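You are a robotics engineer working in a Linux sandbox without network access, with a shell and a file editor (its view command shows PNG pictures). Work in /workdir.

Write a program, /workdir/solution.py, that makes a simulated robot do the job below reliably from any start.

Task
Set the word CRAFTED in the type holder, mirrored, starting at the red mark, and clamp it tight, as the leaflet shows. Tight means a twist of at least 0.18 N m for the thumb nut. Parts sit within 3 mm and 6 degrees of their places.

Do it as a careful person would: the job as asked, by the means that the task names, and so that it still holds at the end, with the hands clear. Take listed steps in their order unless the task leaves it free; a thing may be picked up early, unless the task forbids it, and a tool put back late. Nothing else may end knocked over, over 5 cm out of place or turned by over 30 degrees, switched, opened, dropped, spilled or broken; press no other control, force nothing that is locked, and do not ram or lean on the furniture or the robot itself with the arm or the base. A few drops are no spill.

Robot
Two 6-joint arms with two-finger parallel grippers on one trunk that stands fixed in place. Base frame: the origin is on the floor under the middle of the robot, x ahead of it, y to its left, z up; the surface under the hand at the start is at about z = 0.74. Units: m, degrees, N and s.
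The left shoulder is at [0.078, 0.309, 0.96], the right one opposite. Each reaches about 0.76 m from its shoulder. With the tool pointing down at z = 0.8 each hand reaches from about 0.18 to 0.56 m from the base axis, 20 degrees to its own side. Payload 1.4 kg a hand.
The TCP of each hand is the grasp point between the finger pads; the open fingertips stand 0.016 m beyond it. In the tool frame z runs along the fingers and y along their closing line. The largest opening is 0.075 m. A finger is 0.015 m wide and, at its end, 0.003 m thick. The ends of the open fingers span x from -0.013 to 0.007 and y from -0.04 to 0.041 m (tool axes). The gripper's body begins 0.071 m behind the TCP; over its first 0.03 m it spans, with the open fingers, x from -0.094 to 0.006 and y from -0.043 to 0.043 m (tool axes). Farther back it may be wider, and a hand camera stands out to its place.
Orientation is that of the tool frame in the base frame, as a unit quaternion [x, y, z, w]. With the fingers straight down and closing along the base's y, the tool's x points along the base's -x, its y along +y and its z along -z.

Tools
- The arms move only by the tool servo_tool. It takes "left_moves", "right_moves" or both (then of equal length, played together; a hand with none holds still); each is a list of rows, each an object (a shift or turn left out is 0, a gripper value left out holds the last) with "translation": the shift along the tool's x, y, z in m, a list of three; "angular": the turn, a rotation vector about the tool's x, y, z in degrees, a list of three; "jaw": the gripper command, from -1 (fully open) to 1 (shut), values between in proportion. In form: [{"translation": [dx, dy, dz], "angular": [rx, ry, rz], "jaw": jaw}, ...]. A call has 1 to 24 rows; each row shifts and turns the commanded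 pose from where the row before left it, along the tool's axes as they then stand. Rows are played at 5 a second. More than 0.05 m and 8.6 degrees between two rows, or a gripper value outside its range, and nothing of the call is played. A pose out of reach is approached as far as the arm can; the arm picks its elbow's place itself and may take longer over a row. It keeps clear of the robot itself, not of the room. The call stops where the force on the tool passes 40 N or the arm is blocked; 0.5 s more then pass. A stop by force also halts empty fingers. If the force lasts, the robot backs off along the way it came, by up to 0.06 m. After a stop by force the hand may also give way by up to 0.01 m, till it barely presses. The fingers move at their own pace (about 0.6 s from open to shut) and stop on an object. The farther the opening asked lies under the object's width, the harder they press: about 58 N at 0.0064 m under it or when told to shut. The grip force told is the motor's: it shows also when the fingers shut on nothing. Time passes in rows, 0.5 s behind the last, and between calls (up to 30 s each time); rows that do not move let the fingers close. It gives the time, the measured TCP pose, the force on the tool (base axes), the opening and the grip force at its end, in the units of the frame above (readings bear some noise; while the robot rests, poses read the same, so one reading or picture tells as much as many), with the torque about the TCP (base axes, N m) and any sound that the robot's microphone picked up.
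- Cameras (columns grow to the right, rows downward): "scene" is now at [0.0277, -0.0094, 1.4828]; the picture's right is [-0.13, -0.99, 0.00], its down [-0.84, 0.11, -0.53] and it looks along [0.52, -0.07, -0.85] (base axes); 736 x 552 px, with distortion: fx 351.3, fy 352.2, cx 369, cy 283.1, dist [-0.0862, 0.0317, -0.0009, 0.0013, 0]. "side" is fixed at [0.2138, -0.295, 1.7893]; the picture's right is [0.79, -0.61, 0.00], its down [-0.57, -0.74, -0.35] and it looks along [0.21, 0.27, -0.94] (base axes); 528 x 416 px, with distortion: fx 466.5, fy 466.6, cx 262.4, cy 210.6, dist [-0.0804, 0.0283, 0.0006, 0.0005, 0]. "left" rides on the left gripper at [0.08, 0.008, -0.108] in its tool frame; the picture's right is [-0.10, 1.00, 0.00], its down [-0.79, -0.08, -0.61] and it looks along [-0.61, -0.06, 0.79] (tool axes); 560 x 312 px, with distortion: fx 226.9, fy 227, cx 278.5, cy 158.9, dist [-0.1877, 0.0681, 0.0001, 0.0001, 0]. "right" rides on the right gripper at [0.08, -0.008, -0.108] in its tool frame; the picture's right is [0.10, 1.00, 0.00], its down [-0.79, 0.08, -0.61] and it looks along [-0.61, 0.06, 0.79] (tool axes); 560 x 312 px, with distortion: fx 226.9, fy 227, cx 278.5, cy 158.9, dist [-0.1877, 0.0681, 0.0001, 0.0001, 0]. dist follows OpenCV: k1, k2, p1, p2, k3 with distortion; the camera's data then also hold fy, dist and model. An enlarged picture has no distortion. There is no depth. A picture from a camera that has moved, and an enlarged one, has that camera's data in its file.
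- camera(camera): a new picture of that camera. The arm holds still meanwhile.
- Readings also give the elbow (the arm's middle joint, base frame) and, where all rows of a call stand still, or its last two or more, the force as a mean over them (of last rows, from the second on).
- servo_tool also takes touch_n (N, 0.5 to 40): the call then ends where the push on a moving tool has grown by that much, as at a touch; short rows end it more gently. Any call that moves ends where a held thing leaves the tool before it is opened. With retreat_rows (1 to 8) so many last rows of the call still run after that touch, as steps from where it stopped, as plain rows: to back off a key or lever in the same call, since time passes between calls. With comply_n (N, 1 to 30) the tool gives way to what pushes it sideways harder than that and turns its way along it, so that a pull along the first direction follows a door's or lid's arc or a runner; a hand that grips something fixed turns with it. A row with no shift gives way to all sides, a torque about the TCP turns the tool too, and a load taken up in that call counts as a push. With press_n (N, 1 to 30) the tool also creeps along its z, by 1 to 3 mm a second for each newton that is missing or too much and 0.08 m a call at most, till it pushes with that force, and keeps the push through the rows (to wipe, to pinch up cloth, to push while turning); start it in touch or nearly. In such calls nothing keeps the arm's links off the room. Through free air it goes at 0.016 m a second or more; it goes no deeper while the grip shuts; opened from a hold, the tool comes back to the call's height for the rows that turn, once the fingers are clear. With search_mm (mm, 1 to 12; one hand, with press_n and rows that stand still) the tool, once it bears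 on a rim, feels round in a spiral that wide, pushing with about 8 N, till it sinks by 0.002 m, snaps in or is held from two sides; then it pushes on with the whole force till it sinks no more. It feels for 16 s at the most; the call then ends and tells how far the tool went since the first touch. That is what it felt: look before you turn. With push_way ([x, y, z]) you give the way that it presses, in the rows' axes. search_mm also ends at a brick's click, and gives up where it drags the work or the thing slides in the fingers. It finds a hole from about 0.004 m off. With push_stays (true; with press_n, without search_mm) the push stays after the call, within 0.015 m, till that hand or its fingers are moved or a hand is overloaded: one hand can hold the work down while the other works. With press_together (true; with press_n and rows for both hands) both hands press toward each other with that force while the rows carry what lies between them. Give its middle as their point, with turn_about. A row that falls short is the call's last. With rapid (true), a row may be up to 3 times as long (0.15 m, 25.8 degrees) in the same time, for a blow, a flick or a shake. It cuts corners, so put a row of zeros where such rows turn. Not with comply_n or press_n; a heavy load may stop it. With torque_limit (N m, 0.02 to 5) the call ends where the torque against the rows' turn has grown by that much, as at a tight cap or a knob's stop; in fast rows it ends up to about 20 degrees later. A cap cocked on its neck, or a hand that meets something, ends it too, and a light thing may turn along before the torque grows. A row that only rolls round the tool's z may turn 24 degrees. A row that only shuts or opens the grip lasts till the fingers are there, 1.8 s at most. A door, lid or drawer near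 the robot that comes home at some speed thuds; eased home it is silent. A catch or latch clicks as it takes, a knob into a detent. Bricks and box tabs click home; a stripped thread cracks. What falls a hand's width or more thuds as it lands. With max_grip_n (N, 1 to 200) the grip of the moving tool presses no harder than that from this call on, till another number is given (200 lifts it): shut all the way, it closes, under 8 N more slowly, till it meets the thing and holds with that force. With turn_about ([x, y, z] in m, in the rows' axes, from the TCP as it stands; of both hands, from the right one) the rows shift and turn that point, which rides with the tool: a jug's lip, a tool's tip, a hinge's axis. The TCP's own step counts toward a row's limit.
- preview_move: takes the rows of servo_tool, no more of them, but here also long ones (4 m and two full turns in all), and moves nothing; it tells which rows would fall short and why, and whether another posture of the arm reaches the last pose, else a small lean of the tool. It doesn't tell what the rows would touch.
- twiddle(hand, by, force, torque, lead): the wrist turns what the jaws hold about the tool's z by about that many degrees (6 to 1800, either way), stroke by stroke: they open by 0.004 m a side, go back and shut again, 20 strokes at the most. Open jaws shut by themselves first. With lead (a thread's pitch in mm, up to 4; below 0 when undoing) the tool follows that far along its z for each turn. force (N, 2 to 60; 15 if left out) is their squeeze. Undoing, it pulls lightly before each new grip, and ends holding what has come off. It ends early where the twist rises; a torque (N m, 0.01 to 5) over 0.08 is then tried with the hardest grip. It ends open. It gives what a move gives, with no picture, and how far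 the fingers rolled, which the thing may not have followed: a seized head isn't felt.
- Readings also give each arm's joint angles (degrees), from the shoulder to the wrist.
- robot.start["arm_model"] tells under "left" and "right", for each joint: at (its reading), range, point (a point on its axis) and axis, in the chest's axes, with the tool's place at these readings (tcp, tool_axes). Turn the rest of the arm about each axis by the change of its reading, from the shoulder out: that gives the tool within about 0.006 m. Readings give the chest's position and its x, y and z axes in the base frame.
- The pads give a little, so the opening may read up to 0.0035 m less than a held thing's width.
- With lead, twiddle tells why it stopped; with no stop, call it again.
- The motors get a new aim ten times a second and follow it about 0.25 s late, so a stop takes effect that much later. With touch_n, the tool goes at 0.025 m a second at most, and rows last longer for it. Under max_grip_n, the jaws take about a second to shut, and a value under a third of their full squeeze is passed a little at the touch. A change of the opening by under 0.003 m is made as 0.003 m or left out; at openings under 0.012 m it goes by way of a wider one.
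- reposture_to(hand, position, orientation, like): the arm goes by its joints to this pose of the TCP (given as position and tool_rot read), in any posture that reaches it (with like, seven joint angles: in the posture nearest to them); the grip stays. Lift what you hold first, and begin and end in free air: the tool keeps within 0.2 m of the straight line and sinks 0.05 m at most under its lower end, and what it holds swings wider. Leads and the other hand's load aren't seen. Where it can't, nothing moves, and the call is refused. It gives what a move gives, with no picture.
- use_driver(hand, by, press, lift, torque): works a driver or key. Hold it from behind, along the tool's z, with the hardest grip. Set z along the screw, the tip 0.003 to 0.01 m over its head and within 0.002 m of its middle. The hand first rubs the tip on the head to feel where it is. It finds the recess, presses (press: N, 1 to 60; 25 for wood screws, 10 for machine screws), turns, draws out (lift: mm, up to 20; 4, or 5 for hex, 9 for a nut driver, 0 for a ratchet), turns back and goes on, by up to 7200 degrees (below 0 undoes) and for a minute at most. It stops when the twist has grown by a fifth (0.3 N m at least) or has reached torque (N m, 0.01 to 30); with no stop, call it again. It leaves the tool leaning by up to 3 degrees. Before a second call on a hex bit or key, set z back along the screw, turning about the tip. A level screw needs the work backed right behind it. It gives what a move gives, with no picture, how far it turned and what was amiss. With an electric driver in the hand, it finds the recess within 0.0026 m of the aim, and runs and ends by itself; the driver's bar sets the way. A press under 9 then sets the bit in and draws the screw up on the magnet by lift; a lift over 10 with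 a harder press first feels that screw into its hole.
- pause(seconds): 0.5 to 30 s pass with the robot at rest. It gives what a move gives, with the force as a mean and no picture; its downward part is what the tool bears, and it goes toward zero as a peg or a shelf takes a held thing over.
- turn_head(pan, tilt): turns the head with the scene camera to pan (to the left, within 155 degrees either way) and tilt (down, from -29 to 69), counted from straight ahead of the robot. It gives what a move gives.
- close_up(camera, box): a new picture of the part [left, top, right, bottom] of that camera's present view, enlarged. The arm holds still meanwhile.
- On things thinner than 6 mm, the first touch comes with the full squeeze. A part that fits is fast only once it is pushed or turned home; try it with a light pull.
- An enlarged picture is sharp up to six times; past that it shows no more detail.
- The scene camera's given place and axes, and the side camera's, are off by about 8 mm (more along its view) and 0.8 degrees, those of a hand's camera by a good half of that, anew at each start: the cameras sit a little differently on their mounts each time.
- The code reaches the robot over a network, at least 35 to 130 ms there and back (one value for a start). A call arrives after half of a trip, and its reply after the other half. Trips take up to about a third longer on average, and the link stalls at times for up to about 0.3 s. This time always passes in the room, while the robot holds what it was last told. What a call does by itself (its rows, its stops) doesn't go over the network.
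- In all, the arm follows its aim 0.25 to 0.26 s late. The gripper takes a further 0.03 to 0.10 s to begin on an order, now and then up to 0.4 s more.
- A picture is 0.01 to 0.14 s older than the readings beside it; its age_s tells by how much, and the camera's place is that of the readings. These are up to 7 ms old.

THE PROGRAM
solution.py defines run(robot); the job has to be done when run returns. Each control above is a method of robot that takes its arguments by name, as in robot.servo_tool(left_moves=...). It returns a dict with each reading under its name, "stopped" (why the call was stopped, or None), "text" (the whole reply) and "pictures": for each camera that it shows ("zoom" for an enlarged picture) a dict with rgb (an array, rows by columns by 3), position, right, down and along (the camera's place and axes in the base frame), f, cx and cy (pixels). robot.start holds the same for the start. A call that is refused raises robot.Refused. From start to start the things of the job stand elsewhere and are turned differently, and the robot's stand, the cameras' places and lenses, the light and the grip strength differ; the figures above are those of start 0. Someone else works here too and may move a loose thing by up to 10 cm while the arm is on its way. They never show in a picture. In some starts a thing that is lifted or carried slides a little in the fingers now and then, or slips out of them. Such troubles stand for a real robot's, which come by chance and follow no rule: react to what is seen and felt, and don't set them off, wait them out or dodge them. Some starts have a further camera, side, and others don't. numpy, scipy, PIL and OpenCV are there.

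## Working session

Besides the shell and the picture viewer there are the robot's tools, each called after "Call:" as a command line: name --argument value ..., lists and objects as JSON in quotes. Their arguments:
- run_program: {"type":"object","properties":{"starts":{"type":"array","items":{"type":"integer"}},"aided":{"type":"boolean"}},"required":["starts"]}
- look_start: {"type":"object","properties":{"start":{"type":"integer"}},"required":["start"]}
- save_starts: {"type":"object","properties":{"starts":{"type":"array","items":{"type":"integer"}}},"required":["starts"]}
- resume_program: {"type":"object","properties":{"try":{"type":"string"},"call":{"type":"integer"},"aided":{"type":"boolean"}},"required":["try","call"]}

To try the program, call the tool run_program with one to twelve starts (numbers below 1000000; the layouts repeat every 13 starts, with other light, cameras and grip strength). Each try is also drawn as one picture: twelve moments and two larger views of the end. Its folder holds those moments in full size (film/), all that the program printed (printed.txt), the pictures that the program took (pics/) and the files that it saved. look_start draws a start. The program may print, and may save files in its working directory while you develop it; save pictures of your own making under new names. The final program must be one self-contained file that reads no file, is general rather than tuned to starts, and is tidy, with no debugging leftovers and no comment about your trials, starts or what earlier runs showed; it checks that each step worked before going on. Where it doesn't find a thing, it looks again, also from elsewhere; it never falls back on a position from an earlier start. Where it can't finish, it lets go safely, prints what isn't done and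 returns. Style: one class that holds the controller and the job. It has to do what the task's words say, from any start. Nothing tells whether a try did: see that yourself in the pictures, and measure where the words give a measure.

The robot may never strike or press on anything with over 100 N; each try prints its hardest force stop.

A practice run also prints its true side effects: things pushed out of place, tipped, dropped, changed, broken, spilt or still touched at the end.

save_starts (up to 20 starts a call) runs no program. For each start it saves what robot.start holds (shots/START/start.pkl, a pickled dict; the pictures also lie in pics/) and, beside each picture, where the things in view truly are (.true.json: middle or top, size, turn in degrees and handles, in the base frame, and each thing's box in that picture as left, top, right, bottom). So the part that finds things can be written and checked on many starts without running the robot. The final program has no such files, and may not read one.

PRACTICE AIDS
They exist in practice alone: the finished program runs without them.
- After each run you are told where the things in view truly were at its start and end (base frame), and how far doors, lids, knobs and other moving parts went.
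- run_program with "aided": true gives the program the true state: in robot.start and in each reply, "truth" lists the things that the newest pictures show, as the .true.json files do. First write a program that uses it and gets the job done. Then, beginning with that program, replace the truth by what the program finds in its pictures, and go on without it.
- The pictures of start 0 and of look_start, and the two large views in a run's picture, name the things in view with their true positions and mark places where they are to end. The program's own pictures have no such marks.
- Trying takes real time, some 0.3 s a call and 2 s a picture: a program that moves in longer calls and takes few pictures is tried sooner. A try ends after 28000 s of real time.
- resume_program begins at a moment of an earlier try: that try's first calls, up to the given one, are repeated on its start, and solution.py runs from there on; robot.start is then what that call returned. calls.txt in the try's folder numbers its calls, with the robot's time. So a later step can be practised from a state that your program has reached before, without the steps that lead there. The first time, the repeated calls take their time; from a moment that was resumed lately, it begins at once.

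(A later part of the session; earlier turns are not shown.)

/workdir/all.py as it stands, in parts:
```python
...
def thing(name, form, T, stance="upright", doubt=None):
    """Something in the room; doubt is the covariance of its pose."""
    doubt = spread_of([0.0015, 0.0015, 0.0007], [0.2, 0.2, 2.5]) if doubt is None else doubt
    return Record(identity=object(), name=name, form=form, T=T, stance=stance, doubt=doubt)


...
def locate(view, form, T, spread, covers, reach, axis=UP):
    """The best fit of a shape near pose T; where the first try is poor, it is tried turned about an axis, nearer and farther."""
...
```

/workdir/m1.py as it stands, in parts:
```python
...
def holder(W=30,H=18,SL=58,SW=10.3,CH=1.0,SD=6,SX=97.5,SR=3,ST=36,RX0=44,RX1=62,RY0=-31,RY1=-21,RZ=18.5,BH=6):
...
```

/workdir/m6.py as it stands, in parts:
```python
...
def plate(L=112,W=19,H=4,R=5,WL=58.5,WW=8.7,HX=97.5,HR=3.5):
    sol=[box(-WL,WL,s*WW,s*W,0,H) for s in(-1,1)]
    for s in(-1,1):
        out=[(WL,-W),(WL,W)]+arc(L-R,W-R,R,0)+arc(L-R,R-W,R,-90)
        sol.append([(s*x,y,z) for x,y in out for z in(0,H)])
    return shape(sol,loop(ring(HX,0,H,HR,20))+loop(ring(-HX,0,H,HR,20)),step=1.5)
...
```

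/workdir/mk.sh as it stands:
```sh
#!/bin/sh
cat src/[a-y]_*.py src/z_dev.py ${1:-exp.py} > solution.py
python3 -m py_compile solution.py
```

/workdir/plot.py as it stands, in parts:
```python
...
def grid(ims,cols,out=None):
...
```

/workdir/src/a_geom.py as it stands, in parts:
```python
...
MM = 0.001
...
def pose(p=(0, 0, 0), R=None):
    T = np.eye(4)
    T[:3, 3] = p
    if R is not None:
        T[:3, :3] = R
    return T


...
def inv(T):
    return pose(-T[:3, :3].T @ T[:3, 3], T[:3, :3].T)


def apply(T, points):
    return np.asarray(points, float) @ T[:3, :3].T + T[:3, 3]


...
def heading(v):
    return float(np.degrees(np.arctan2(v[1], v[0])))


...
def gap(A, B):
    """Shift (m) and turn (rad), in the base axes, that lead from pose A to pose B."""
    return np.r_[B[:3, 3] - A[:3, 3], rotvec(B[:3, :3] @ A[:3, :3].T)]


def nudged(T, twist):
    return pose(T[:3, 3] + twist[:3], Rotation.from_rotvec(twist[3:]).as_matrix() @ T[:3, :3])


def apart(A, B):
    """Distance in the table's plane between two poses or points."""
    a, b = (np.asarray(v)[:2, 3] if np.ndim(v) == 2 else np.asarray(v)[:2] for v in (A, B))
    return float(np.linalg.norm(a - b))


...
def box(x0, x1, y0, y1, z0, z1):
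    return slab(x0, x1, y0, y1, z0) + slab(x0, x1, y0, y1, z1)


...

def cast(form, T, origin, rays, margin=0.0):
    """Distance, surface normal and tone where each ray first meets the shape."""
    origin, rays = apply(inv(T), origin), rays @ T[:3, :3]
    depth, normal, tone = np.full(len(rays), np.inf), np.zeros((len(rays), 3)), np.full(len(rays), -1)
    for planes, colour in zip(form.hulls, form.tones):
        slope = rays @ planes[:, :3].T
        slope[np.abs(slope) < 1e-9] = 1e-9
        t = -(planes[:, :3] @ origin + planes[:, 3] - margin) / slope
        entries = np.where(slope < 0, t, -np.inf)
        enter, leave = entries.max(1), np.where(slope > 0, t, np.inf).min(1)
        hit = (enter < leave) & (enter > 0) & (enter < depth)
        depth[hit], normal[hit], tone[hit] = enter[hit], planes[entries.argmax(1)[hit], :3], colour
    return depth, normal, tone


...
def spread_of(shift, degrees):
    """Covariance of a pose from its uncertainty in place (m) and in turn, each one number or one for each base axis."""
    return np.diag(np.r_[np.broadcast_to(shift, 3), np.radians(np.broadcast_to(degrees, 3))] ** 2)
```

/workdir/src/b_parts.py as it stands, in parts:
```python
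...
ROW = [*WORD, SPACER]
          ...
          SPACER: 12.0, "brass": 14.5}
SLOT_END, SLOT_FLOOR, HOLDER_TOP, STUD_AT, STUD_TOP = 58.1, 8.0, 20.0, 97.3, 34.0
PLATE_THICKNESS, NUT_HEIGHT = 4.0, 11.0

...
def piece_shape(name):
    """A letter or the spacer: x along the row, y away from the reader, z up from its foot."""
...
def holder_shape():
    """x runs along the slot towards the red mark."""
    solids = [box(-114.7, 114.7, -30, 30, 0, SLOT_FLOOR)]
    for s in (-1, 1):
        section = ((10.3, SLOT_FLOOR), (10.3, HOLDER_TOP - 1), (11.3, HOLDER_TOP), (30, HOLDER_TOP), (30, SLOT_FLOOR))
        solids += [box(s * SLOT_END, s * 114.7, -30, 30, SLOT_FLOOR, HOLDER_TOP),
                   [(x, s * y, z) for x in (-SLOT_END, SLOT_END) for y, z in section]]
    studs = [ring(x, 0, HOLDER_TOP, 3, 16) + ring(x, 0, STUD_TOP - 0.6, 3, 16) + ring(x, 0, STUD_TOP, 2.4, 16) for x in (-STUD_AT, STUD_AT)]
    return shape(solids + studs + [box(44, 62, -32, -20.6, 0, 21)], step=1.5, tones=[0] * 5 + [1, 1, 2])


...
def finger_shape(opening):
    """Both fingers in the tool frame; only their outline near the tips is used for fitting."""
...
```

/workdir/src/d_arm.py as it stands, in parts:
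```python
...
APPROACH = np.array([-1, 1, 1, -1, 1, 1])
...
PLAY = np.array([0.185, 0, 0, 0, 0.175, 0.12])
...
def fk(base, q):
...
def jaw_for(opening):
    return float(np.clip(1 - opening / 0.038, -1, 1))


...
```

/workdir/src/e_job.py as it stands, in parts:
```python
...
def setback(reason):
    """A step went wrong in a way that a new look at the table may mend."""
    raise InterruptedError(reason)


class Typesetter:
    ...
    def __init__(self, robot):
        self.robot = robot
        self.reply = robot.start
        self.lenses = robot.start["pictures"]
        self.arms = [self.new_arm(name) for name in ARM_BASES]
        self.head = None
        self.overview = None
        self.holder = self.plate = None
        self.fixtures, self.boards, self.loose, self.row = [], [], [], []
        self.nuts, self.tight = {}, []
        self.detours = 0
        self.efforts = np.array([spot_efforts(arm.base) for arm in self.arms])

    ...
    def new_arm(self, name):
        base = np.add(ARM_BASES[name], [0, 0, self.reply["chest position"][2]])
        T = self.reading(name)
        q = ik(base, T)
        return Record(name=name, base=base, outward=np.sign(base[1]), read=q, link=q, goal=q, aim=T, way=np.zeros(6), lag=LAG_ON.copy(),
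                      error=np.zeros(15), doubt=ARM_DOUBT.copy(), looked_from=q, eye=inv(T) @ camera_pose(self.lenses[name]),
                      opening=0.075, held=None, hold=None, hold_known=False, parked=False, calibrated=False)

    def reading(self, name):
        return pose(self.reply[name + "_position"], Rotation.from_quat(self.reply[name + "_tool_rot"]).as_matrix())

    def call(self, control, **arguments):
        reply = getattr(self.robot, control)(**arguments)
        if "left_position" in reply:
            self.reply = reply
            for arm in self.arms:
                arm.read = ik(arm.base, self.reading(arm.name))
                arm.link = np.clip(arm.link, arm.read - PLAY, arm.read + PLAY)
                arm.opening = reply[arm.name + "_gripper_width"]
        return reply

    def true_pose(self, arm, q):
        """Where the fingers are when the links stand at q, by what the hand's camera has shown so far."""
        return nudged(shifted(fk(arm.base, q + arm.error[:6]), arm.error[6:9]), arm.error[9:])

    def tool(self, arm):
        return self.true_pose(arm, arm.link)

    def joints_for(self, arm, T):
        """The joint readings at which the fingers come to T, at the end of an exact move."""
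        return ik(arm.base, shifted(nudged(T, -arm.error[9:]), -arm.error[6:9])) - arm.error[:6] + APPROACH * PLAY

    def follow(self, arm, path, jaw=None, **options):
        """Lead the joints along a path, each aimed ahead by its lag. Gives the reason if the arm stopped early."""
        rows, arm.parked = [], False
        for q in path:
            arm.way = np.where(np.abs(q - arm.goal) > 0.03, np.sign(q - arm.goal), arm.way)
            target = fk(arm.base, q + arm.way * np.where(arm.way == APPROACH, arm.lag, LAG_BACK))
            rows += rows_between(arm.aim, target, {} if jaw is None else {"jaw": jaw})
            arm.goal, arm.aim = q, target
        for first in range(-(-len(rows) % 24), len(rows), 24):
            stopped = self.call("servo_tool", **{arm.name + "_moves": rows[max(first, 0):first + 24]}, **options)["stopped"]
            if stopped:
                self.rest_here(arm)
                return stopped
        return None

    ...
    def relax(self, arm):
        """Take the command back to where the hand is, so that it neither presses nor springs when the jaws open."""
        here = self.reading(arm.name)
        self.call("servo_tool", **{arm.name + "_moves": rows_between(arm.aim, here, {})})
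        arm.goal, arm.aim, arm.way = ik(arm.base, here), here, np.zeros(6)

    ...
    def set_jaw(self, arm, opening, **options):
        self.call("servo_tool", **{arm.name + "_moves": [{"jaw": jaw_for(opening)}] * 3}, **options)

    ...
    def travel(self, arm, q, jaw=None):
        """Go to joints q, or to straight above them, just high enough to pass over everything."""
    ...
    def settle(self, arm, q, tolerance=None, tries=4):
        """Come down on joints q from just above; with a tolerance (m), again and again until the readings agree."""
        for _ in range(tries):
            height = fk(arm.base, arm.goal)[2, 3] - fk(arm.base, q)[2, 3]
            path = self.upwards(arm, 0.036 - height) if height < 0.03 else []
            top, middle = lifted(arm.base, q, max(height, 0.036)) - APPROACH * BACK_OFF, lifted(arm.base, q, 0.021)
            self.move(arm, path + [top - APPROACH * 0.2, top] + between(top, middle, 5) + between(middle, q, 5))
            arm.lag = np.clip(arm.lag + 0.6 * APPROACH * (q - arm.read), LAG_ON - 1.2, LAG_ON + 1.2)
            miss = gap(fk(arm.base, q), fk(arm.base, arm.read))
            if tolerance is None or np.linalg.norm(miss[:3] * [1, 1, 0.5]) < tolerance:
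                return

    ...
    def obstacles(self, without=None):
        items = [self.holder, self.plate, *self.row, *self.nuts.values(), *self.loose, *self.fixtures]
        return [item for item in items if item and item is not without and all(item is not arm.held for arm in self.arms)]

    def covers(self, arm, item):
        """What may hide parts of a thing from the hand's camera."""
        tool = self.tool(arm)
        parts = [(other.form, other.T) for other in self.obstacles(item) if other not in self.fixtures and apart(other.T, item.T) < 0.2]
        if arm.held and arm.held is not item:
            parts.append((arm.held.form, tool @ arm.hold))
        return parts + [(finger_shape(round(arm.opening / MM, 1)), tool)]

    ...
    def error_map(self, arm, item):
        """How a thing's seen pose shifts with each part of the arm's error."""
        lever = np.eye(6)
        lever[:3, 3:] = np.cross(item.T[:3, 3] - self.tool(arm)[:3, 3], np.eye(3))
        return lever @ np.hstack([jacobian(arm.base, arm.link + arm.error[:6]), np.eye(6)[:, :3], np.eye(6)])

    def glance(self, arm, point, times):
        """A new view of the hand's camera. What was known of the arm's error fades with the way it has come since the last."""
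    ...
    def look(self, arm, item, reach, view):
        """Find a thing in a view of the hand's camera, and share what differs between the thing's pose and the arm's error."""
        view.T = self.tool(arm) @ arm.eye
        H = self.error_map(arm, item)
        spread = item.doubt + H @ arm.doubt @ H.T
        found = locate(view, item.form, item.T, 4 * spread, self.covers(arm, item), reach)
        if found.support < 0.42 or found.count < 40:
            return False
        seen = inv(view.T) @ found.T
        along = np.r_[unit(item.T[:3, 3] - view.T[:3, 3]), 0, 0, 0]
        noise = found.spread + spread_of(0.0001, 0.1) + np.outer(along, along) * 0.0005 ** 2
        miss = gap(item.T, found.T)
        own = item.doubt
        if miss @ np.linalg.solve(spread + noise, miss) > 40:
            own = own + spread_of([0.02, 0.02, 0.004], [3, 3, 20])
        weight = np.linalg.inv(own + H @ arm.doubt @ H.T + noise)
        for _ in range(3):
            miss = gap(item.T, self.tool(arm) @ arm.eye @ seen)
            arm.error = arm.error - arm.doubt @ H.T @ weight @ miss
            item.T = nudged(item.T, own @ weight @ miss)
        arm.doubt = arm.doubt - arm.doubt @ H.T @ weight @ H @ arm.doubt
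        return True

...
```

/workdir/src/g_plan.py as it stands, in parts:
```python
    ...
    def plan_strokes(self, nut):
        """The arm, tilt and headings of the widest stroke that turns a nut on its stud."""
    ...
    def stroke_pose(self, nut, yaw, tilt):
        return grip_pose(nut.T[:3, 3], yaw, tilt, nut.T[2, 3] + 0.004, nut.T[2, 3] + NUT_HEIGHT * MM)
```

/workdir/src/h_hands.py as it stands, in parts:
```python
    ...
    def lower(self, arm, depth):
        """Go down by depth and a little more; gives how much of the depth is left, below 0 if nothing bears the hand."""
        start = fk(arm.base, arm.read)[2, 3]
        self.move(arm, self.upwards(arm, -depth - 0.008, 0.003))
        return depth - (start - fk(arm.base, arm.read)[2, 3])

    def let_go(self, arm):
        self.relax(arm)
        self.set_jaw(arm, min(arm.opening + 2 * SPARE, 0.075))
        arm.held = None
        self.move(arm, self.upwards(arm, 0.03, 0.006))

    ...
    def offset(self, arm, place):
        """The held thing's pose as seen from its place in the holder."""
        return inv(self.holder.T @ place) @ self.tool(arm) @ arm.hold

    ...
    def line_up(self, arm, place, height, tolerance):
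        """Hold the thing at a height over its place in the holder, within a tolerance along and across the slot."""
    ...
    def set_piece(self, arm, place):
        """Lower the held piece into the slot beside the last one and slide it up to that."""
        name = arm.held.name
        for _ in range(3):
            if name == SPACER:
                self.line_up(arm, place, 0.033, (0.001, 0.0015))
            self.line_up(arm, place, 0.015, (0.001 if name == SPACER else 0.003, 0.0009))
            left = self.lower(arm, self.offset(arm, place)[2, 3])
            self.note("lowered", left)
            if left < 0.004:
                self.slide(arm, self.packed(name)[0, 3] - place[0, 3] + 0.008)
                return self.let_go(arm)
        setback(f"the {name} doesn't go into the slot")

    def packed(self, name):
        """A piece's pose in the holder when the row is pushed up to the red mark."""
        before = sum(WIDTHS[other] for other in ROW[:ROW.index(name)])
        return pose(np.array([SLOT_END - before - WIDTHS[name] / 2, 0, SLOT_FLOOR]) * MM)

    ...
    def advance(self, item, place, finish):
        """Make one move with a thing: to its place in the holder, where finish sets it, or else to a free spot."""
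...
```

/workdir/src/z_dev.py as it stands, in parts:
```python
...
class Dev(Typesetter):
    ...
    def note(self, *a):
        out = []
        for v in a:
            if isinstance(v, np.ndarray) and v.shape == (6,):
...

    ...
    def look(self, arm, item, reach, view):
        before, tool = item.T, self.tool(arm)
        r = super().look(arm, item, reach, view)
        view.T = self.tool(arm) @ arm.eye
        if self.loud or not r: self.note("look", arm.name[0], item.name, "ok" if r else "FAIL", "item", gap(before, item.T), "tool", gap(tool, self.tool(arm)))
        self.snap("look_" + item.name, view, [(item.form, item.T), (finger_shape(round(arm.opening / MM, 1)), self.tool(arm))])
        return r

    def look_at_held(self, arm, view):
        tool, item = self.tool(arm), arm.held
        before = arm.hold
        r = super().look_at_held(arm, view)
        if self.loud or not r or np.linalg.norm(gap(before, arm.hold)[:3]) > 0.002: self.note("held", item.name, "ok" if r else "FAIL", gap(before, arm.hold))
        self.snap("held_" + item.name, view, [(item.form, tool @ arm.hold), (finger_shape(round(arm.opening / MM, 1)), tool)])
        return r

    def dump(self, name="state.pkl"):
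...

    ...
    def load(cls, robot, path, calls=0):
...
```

View /workdir/pics/m.png

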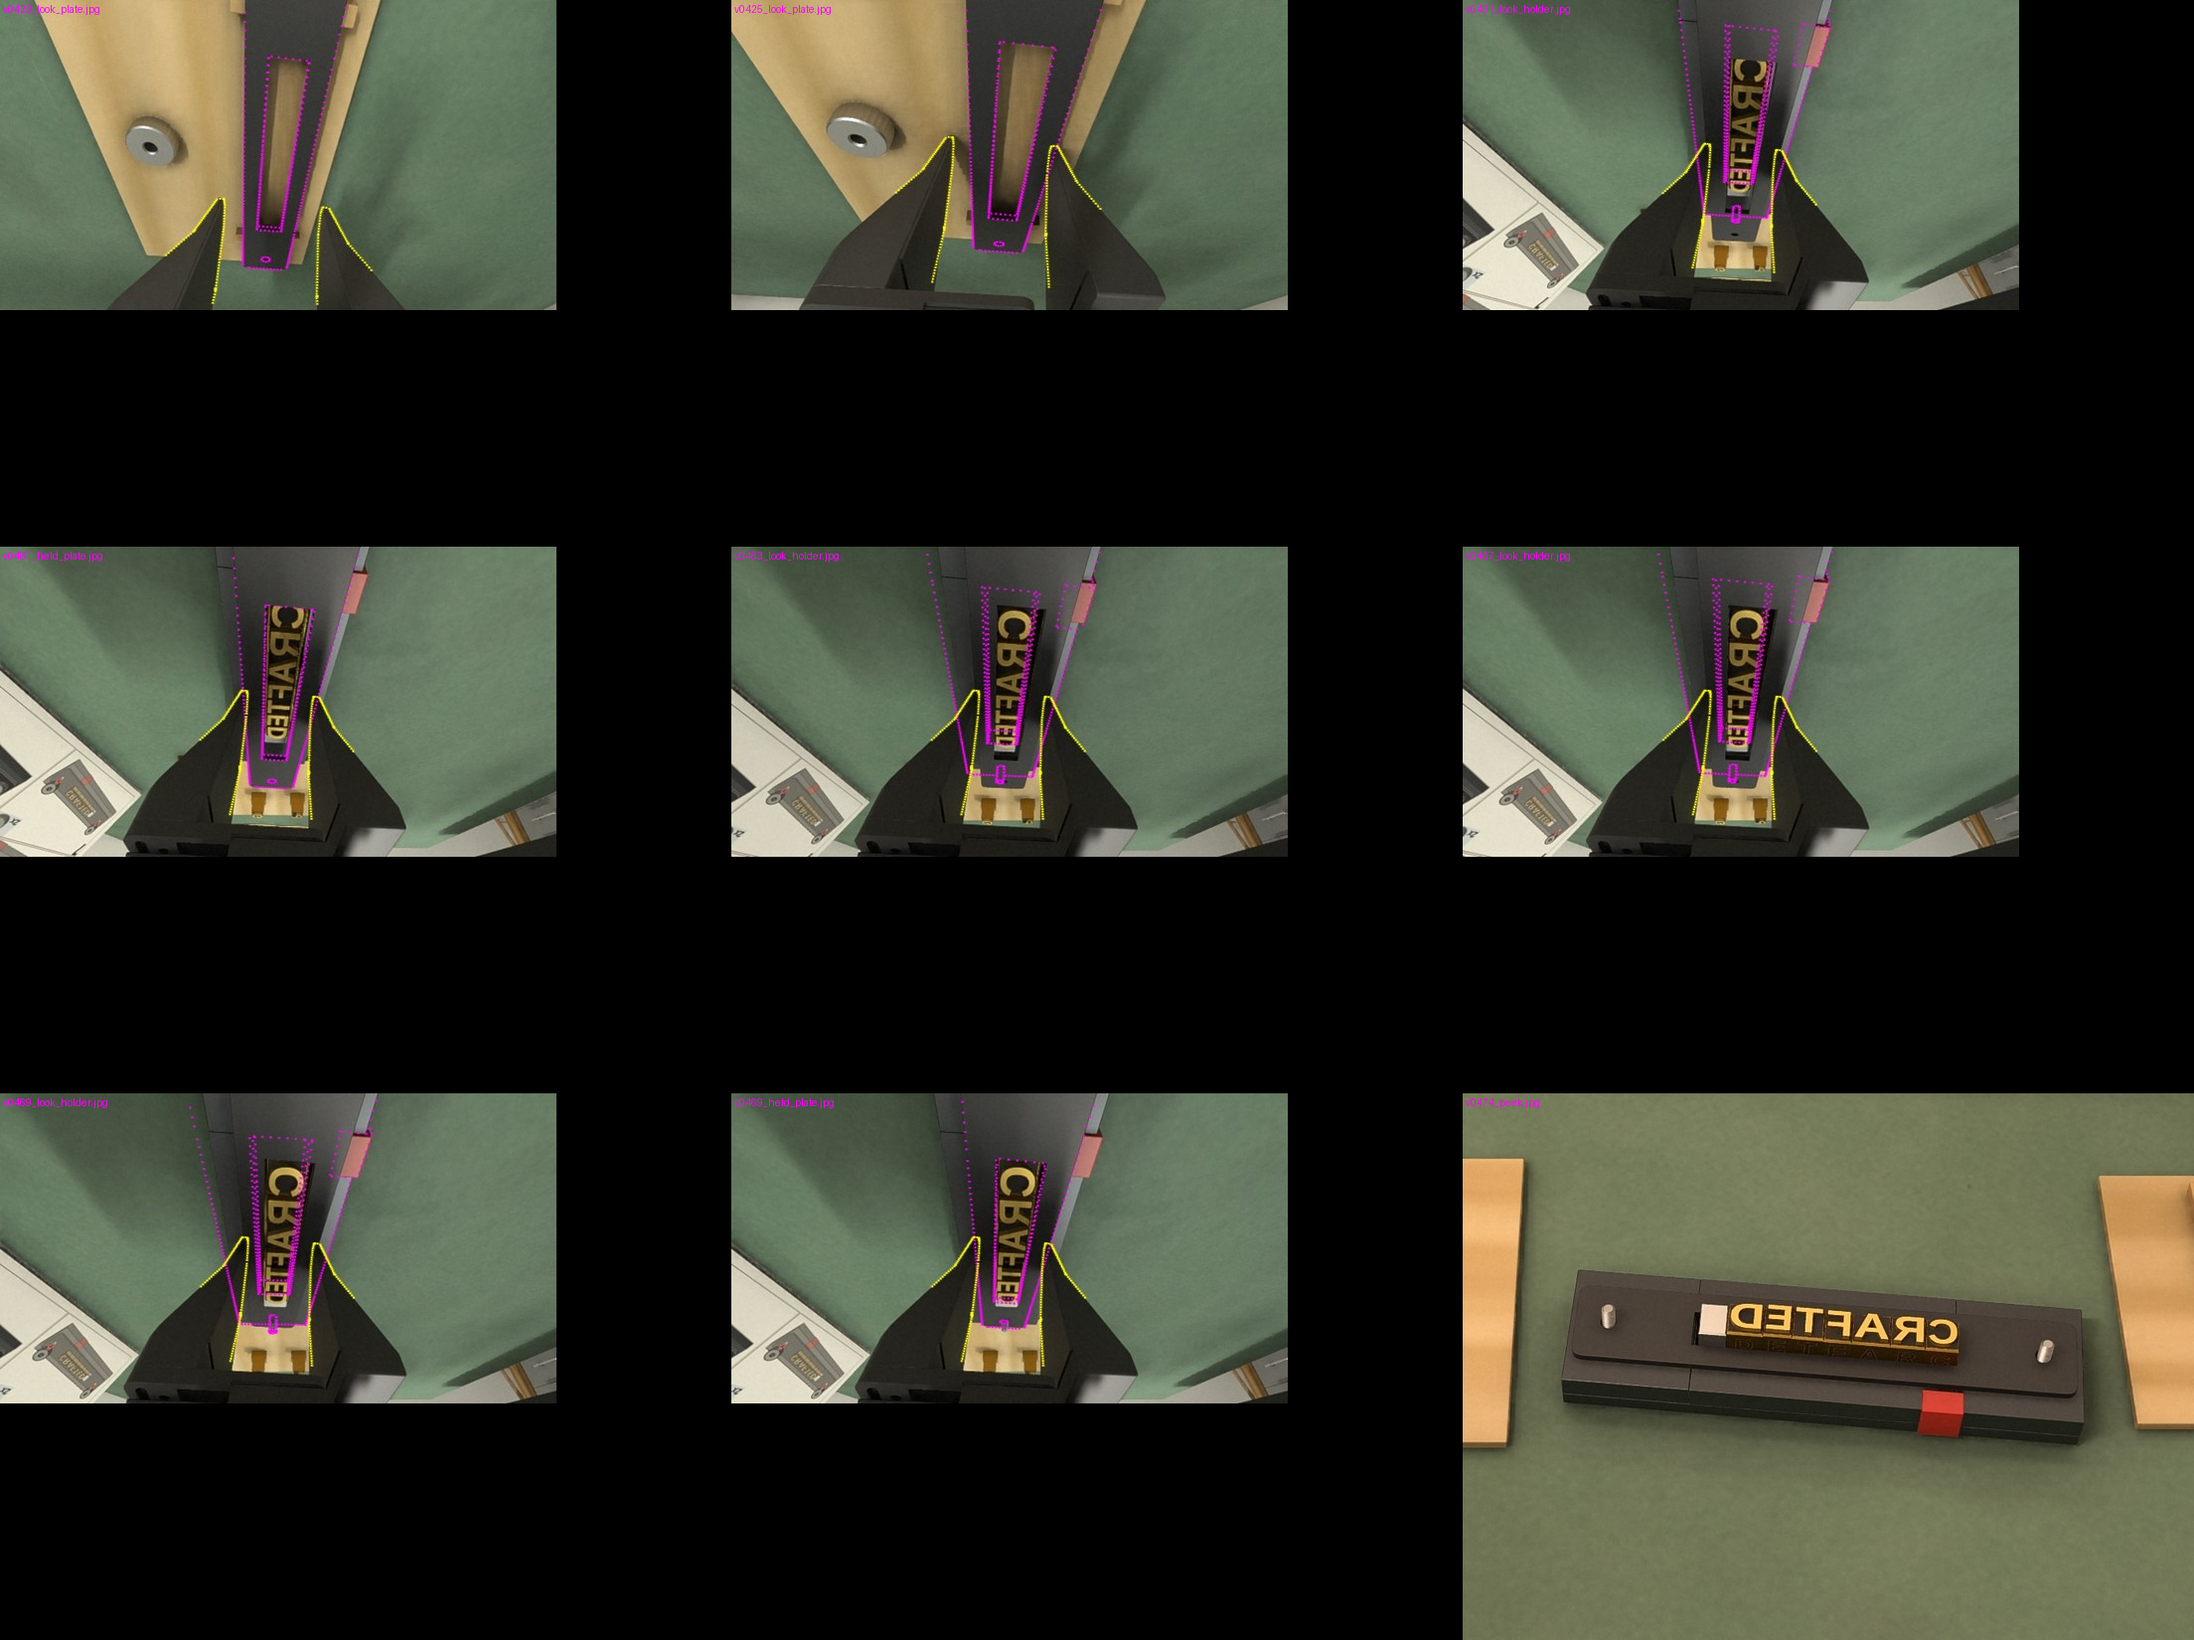

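```bash
cd /workdir && cat > t1.py <<'EOF'
from dev import *
np.set_printoptions(precision=2)
def moves(p):
    f=open(p,'rb');out=[]
    while True:
        try: out.append(pickle.load(f))
        except EOFError: return out
if __name__=='__main__':
  for m in moves('runs/014_start0/moves.pkl'):
    if m['by']=='settle':
        q=m['path'][-1]; print(q.round(1), 'lag used',m['lag'],'true',m['lag']+APPROACH*(q-m['read']))
EOF
python3 t1.py; python3 - <<'EOF'
import cv2
im=cv2.imread('/workdir/runs/014_start0/v0474_peek.jpg')[150:380,80:660]
a=cv2.imread('/workdir/runs/011_start0/'+sorted(f for f in __import__('os').listdir('/workdir/runs/011_start0') if 'look_nut' in f)[1])
b=cv2.imread('/workdir/runs/009_start0/v0037_look_holder.jpg')
import numpy as np
g=lambda x:(255*(x/255.)**0.55).astype(np.uint8)
import sys;sys.path.insert(0,'/workdir')
from plot import grid
grid([g(cv2.resize(im[60:,330:],None,fx=3,fy=3,interpolation=cv2.INTER_CUBIC)),g(cv2.resize(b[:170,130:400],None,fx=3,fy=3,interpolation=cv2.INTER_CUBIC))],2,'/workdir/pics/m.png')
EOF
```

```text
[ -3.6  65.9  50.2  61.5 -15.6  86.3] lag used [0.28 2.   0.28 1.12 0.35 0.53] true [0.3  1.53 0.33 1.7  0.7  0.51]
[ -3.7  66.4  49.2  62.2 -15.5  86.4] lag used [0.29 1.72 0.31 1.47 0.56 0.52] true [0.26 1.76 0.17 1.34 0.61 0.75]
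[ -3.6  64.2  53.6  59.1 -15.8  86.5] lag used [0.28 1.74 0.22 1.39 0.59 0.66] true [0.25 1.65 0.75 1.54 0.51 0.73]
[ -3.7  63.8  54.4  58.4 -15.7  86.4] lag used [0.26 1.69 0.54 1.48 0.54 0.7 ] true [0.33 1.47 0.15 1.82 0.66 0.59]
[ 26.9  54.2  67.5  47.3  13.7 -56.7] lag used [0.3  1.56 0.31 1.68 0.61 0.64] true [0.27 1.87 0.31 1.03 0.69 0.36]
[ 26.9  54.2  67.5  47.3  13.7 -56.7] lag used [0.28 1.75 0.31 1.29 0.66 0.47] true [0.3  1.89 0.24 1.15 0.66 0.56]
[ 26.9  54.2  67.5  47.3  13.7 -56.7] lag used [0.29 1.83 0.27 1.2  0.66 0.52] true [0.18 1.75 0.59 1.62 0.54 0.45]
[ 26.9  54.2  67.5  47.3  13.7 -56.7] lag used [0.22 1.78 0.46 1.45 0.59 0.48] true [0.33 1.78 0.58 1.37 0.87 0.35]
[ 26.6  55.   65.5  49.6  13.4 -56.6] lag used [0.29 1.78 0.53 1.4  0.76 0.4 ] true [0.27 1.85 0.17 0.97 0.65 0.51]
[ 26.6  55.   65.5  49.6  13.4 -56.6] lag used [0.28 1.83 0.31 1.14 0.69 0.47] true [0.25 1.71 0.35 1.12 0.69 0.23]
[ 26.6  55.   65.5  49.6  13.4 -56.6] lag used [0.26 1.75 0.34 1.13 0.69 0.32] true [0.29 1.71 0.11 1.17 0.63 0.21]
[ 26.6  55.   65.5  49.6  13.4 -56.6] lag used [0.28 1.73 0.2  1.15 0.65 0.26] true [0.14 1.58 0.44 1.41 0.37 0.51]
[ 26.8  55.7  64.1  50.8  13.5 -56.6] lag used [0.19 1.64 0.34 1.31 0.48 0.41] true [0.23 2.03 0.13 0.74 0.48 0.24]
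[ 26.8  55.7  64.1  50.8  13.5 -56.6] lag used [0.22 1.88 0.22 0.97 0.48 0.31] true [0.19 1.74 0.49 1.36 0.36 0.32]
[ 26.8  55.7  64.1  50.8  13.5 -56.6] lag used [0.2  1.8  0.38 1.2  0.41 0.31] true [0.22 1.6  0.63 1.36 0.38 0.26]
[ 26.3  56.5  62.7  52.   14.  -56.8] lag used [0.21 1.68 0.53 1.3  0.39 0.28] true [0.25 1.91 0.4  1.01 0.66 0.16]
[ 26.3  56.5  62.7  52.   14.  -56.8] lag used [0.23 1.82 0.45 1.13 0.55 0.21] true [0.19 1.78 0.42 1.11 0.57 0.21]
[ 26.3  56.5  62.7  52.   14.  -56.8] lag used [0.2  1.8  0.43 1.12 0.56 0.21] true [ 0.2   2.26 -0.32  0.59  0.36  0.35]
[ 26.3  56.5  62.7  52.   14.  -56.8] lag used [ 0.2   2.07 -0.02  0.8   0.44  0.3 ] true [0.03 2.06 0.1  0.9  0.29 0.32]
[ 26.7  56.8  62.   52.7  13.8 -56.7] lag used [0.1  2.07 0.05 0.86 0.35 0.31] true [0.16 2.01 0.27 1.06 0.42 0.3 ]
[ 26.7  56.8  62.   52.7  13.8 -56.7] lag used [0.14 2.03 0.18 0.98 0.39 0.3 ] true [0.06 1.38 0.35 1.35 0.19 0.35]
[ 26.7  56.8  62.   52.7  13.8 -56.7] lag used [0.09 1.64 0.28 1.2  0.27 0.33] true [0.16 2.04 0.18 0.9  0.43 0.09]
[ 26.7  56.8  62.   52.7  13.8 -56.7] lag used [0.13 1.88 0.22 1.02 0.37 0.18] true [ 0.09  2.06 -0.02  0.82  0.27  0.17]
```

View /workdir/pics/m.png

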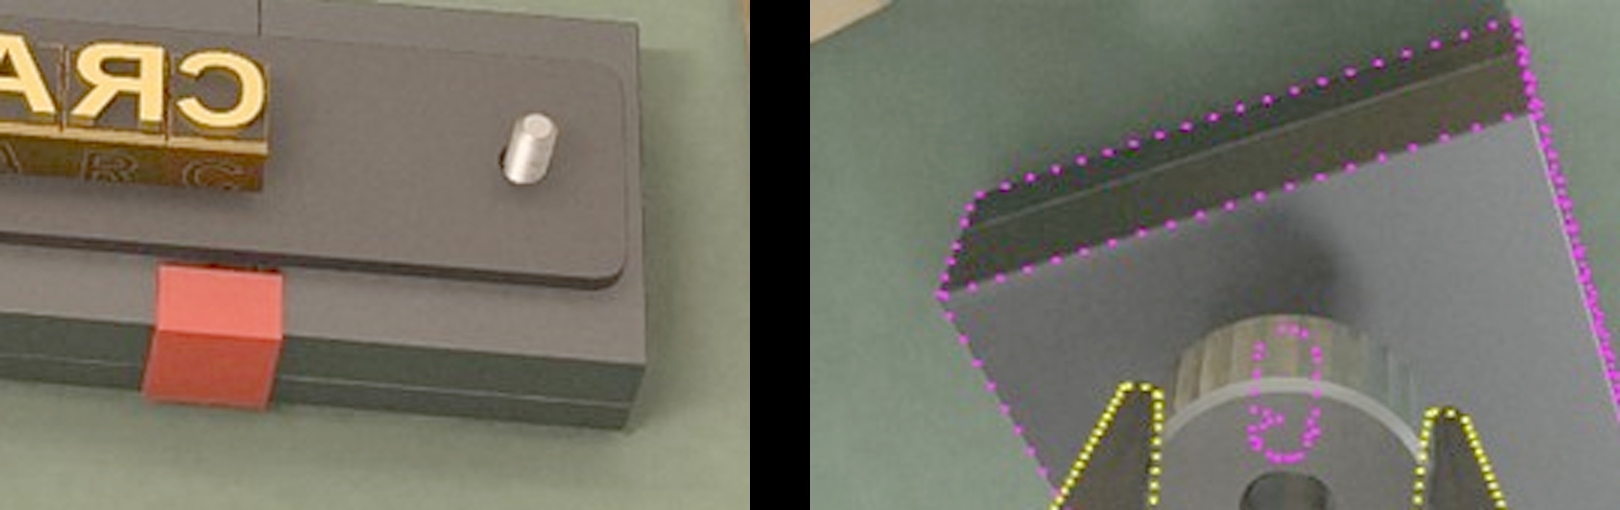

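```bash
cd /workdir && python3 - <<'EOF'
p='src/b_parts.py';s=open(p).read()
s=s.replace("58.1, 8.0, 20.0, 97.3, 34.0","58.1, 10.0, 22.0, 97.3, 36.0")
s=s.replace("box(-114.7, 114.7, -30, 30, 0, SLOT_FLOOR)","box(-114.7, 114.7, -30, 30, 2, SLOT_FLOOR)").replace("box(44, 62, -32, -20.6, 0, 21)","box(44, 62, -32, -20.6, 2, 23)")
s=s.replace("PLATE_THICKNESS, NUT_HEIGHT = 4.0, 11.0","PLATE_TOP, THREAD_START, NUT_HEIGHT, PITCH = 26.0, 31.5, 11.0, 1.0")
open(p,'w').write(s)
p='src/a_geom.py';s=open(p).read()
s=s.replace('''def cast(form''','''def joined(parts):
    """One shape out of several (shape, pose) parts."""
    hulls = [planes @ inv(T) for form, T in parts for planes in form.hulls]
    tones = [tone + 10 * k for k, (form, _) in enumerate(parts) for tone in form.tones]
    columns = zip(*[(apply(T, form.corners), apply(T, form.points), form.tangents @ T[:3, :3].T, form.marked) for form, T in parts])
    corners, points, tangents, marked = map(np.concatenate, columns)
    return Record(hulls=hulls, tones=tones, corners=corners, creases=True, points=points, tangents=tangents, marked=marked)


def cast(form''')
open(p,'w').write(s)
p='src/e_job.py';s=open(p).read()
s=s.replace("read=q, link=q, goal=q","read=q, slack=np.zeros(6), goal=q")
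s=s.replace("                arm.link = np.clip(arm.link, arm.read - PLAY, arm.read + PLAY)\n","")
s=s.replace("self.true_pose(arm, arm.link)","self.true_pose(arm, arm.read + arm.slack)").replace("arm.link + arm.error[:6]","arm.read + arm.error[:6]")
s=s.replace("            arm.goal, arm.aim = q, target\n","            arm.slack = np.clip(arm.slack - (q - arm.goal), -PLAY, PLAY)\n            arm.goal, arm.aim = q, target\n")
s=s.replace("arm.lag + 0.6 * APPROACH","arm.lag + 0.4 * APPROACH")
s=s.replace('''        found = locate(view, item.form, item.T, 4 * spread, self.covers(arm, item), reach)
''','''        form = self.assembly() if item is self.holder else item.form
        found = locate(view, form, item.T, 4 * spread, self.covers(arm, item), reach)
''')
s=s.replace('''    def covers(self, arm, item):''','''    def mounted(self):
        """What sits in its place in the holder."""
        return [*self.row, *[self.plate] * self.plate_on, *self.nuts.values()]

    def assembly(self):
        """The shape of the holder with its row and its plate."""
        parts = [self.holder, *self.row, *[self.plate] * self.plate_on]
        return joined([(item.form, inv(self.holder.T) @ item.T) for item in parts])

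    def covers(self, arm, item):''')
s=s.replace('''        parts = [(other.form, other.T) for other in self.obstacles(item) if other not in self.fixtures and apart(other.T, item.T) < 0.2]
''','''        skipped = self.fixtures + [*self.row, *[self.plate] * self.plate_on] * (item is self.holder)
        parts = [(other.form, other.T) for other in self.obstacles(item) if other not in skipped and apart(other.T, item.T) < 0.2]
''')
s=s.replace('''        for _ in range(3):
            miss = gap(item.T, self.tool(arm) @ arm.eye @ seen)
            arm.error = arm.error - arm.doubt @ H.T @ weight @ miss
            item.T = nudged(item.T, own @ weight @ miss)
''','''        before = item.T
        for _ in range(3):
            miss = gap(item.T, self.tool(arm) @ arm.eye @ seen)
            arm.error = arm.error - arm.doubt @ H.T @ weight @ miss
            item.T = nudged(item.T, own @ weight @ miss)
        for part in self.mounted() * (item is self.holder):
            part.T = item.T @ inv(before) @ part.T
''')
s=s.replace("        self.detours = 0\n","        self.plate_on = False\n        self.detours = 0\n")
open(p,'w').write(s)
p='src/h_hands.py';s=open(p).read()
s=s.replace("self.line_up(arm, place, 0.033,","self.line_up(arm, place, 0.033,")
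s=s.replace('''    def packed(self''','''    def set_nut(self, arm, place):
        """Put the held nut on its stud."""
        for _ in range(3):
            self.line_up(arm, place, 0.0075, (0.0009, 0.0009))
            left = self.lower(arm, self.offset(arm, place)[2, 3])
            self.note("lowered", left)
            if left < 0.0025:
                return self.let_go(arm)
        setback("the nut doesn't go on its stud")

    def packed(self''')
open(p,'w').write(s)
p='src/z_dev.py';s=open(p).read()
s=s.replace("view, [(item.form, item.T), (finger_shape(round(arm.opening / MM, 1)), self.tool(arm))])","view, [(self.assembly() if item is self.holder else item.form, item.T)], self.covers(arm, item))")
s=s.replace("view, [(item.form, tool @ arm.hold), (finger_shape(round(arm.opening / MM, 1)), tool)])","view, [(item.form, tool @ arm.hold)], self.covers(arm, item))")
open(p,'w').write(s)
EOF
cat > exp.py <<'EOF'


def run(robot):
    J = Dev.load(robot, "014_start0/placed.pkl")
    for arm in J.arms:
        arm.slack = np.zeros(6)
    J.holder.form = holder_shape()
    J.row = [thing(n, piece_shape(n), J.holder.T @ pose([-0.0005, 0, 0]) @ J.packed(n)) for n in ROW]
    J.plate.T = J.holder.T @ pose([0, 0, HOLDER_TOP * MM]); J.plate_on = True
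    nut = min([i for i in J.loose if i.name == "nut"], key=lambda i: i.T[0, 3])
    place = pose([STUD_AT * MM, 0, THREAD_START * MM])
    J.advance(nut, place, J.set_nut)
    nut.T = J.holder.T @ place; nut.doubt = spread_of([0.0002, 0.0002, 0.003], 0.5); J.nuts[1] = nut
    S = J.plan_strokes(nut); arm = S.arm; J.note(S.tilt, S.first, S.last)
    at = lambda yaw: J.joints_for(arm, J.stroke_pose(nut, yaw, S.tilt))
    J.travel(arm, at(S.first), jaw=jaw_for(0.042))
    for k in range(16):
        v = J.glance(arm, nut.T[:3, 3], 2.0)
        J.look(arm, J.holder, 0.005, v); J.look(arm, nut, 0.004, v)
        z = (inv(J.holder.T) @ nut.T)[2, 3] * 1e3
        J.note("nut z", z, [(t["centre"][2], t["yaw"]) for t in J.truth if t["name"] in ("thumb nut", "type holder") and apart(t["centre"], nut.T) < 0.11])
        if np.linalg.norm(gap(fk(arm.base, at(S.first)), fk(arm.base, arm.read))[:3]) > 0.003:
            J.settle(arm, at(S.first))
        if z < 26.9:
            break
        J.set_jaw(arm, 0, max_grip_n=25)
        J.follow(arm, [at(y) for y in np.linspace(S.first, S.last, 24)[1:]], torque_limit=0.2)
        J.set_jaw(arm, 0.042)
        J.follow(arm, [at(y) for y in np.linspace(heading(-J.tool(arm)[:3, 0]), S.first, 24)[1:]])
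    J.dump("near.pkl"); J.note("near")
    for stroke in range(3):
        J.set_jaw(arm, 0, max_grip_n=25)
        out = []
        for y in np.arange(S.first, S.last + 1, -10):
            J.follow(arm, [at(y - d) for d in (2.5, 5, 7.5, 10)])
            out.append((round(float(heading(-J.reading(arm.name)[:3, 0]) - heading(-arm.aim[:3, 0])), 1), J.reply[arm.name + "_torque"][2]))
        J.note(out)
        J.relax(arm); J.set_jaw(arm, 0.042)
        J.follow(arm, [at(y) for y in np.linspace(heading(-J.tool(arm)[:3, 0]), S.first, 24)[1:]])
        v = J.glance(arm, nut.T[:3, 3], 2.0); J.look(arm, J.holder, 0.005, v); J.look(arm, nut, 0.004, v)
        J.note("nut z", (inv(J.holder.T) @ nut.T)[2, 3] * 1e3, [(t["centre"], t["yaw"]) for t in J.truth if t["name"] in ("thumb nut", "type holder") and apart(t["centre"], nut.T) < 0.11])
        if out[-1][1] > 0.5: break
EOF
./mk.sh
```

```text
(no output)
```

Call:
resume_program --try "014_start0" --call 474 --aided true

```text
start 0: the program crashed; ended at 921 s after 29 calls; force stops 0; side effects: type nut1 is still touched; picture: runs/015_start0/film.png
truly, at the start (base frame, m): type holder middle [0.501, -0.076, 0.758], turned -95.0 degrees; brass letter c middle [0.577, 0.231, 0.761], turned -21.0 degrees; brass letter r middle [0.648, 0.182, 0.755], turned -161.0 degrees; brass letter a middle [0.408, 0.007, 0.755], turned 15.0 degrees; brass letter f middle [0.655, 0.124, 0.755], turned 46.0 degrees; brass letter t middle [0.56, 0.11, 0.761], turned 84.0 degrees; brass letter e middle [0.415, 0.222, 0.755], turned -82.0 degrees; brass letter d middle [0.593, 0.165, 0.761], turned -85.0 degrees; blank spacer middle [0.657, -0.394, 0.752], turned -180.0 degrees; clamp plate middle [0.575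, -0.335, 0.756], turned -90.0 degrees; thumb nut middle [0.505, -0.33, 0.751], turned 90.0 degrees; thumb nut middle [0.384, -0.284, 0.745], turned -113.0 degrees; clamp plate board middle [0.54, -0.335, 0.747], turned -90.0 degrees; yellow duster middle [0.541, 0.434, 0.75], its own corners [[0.682, 0.357, 0.741], [0.617, 0.542, 0.741], [0.438, 0.536, 0.743], [0.431, 0.359, 0.741]], 58% lying open; brass letter p middle [0.487, 0.165, 0.761], turned 88.0 degrees; brass letter g middle [0.54, 0.165, 0.761], turned -95.0 degrees
truly, at the end (base frame, m): type holder middle [0.501, -0.076, 0.758], turned -95.0 degrees; brass letter c middle [0.496, -0.127, 0.765], turned -96.0 degrees; brass letter r middle [0.498, -0.112, 0.765], turned -95.0 degrees; brass letter a middle [0.499, -0.096, 0.765], turned -95.0 degrees; brass letter f middle [0.501, -0.081, 0.765], turned -95.0 degrees; brass letter t middle [0.502, -0.068, 0.765], turned -95.0 degrees; brass letter e middle [0.504, -0.055, 0.765], turned -95.0 degrees; brass letter d middle [0.505, -0.041, 0.765], turned -95.0 degrees; blank spacer middle [0.506, -0.026, 0.762], turned -95.0 degrees; clamp plate middle [0.502, -0.076, 0.764], turned 85.0 degrees; thumb nut middle [0.505, -0.33, 0.751], turned 90.0 degrees; thumb nut middle [0.491, -0.174, 0.782], turned -106.0 degrees; clamp plate board middle [0.54, -0.335, 0.747], turned -90.0 degrees; type holder leaflet middle [0.793, -0.041, 0.873], turned -94.0 degrees; brass letter p middle [0.487, 0.165, 0.761], turned 88.0 degrees; brass letter g middle [0.54, 0.165, 0.761], turned -95.0 degrees
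[474 t848] advance nut upright right direct [2.0, 28.0, 123.0, 27.0, 14.0, -88.0]
[476 t854] look r nut ok item [ 0.4  0.3 -0.2  0.1  0.1  1.5] tool [-0.7 -2.2  5.8 -1.  -1.3 -0.2]
[478 t858] look r nut ok item [-0.5  0.   0.   0.1 -0.   2.2] tool [ 1.4 -0.2 -0.1 -0.6  0.2 -0.3]
[483 t866] held nut ok [-0.4  0.  -0.2 -0.3 -0.3 -0.1]
[484 t866] held nut ok [ 0.  -0.   0.   0.1  0.  -0. ]
[484 t866] look r holder ok item [ 0.   0.6 -0.1  0.  -0.  -0.2] tool [-0.7 -3.3  2.2 -0.6  1.2  0.1]
[489 t882] held nut ok [ 0.  -0.  -0.1  0.1 -0.2 -0. ]
[489 t882] look r holder ok item [-0.7 -0.2 -0.  -0.   0.  -0.2] tool [ 1.6  0.5  0.5  0.2 -0.3  0. ]
[489 t882] line_up nut  [-1.1  4.2  8.8  0.8  0.7 -0. ]
[491 t887] held nut ok [ 0.  -0.1 -0.   0.1 -0.  -0. ]
[491 t887] look r holder ok item [ 0.   0.2 -0.  -0.   0.   0. ] tool [ 0.1 -0.3  0.2  0.1 -0.1 -0. ]
[491 t887] line_up nut  [ 0.3 -0.   7.3 -0.1  0.5 -0.1]
[492 t890] lowered 0.0039
[496 t901] held nut ok [-0.  -0.  -0.1  0.1 -0.1 -0. ]
[496 t901] look r holder ok item [ 0.1 -0.1  0.1  0.   0.  -0. ] tool [-0.1  0.2 -0.3 -0.  -0.2  0. ]
[496 t901] line_up nut  [-0.4  0.   7.1  0.4 -0.  -0.1]
[497 t903] lowered 0.0034
[502 t918] held nut ok [ 0.  -0.  -0.1  0.1 -0.2 -0. ]
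[502 t918] look r holder ok item [ 0. -0. -0.  0. -0.  0.] tool [-0.1  0.  -0.  -0.   0.1 -0. ]
[502 t918] line_up nut  [-0.7  0.2  7.6  0.1  0.3  0. ]
[503 t921] lowered 0.0033
Traceback (most recent call last):
  File "solution.py", line 1564, in run
    J.advance(nut, place, J.set_nut)
    ~~~~~~~~~^^^^^^^^^^^^^^^^^^^^^^^
  File "solution.py", line 1456, in advance
    finish(arm, place)
    ~~~~~~^^^^^^^^^^^^
  File "solution.py", line 1429, in set_nut
    setback("the nut doesn't go on its stud")
    ~~~~~~~^^^^^^^^^^^^^^^^^^^^^^^^^^^^^^^^^^
  File "solution.py", line 785, in setback
    raise InterruptedError(reason)
InterruptedError: the nut doesn't go on its stud
```

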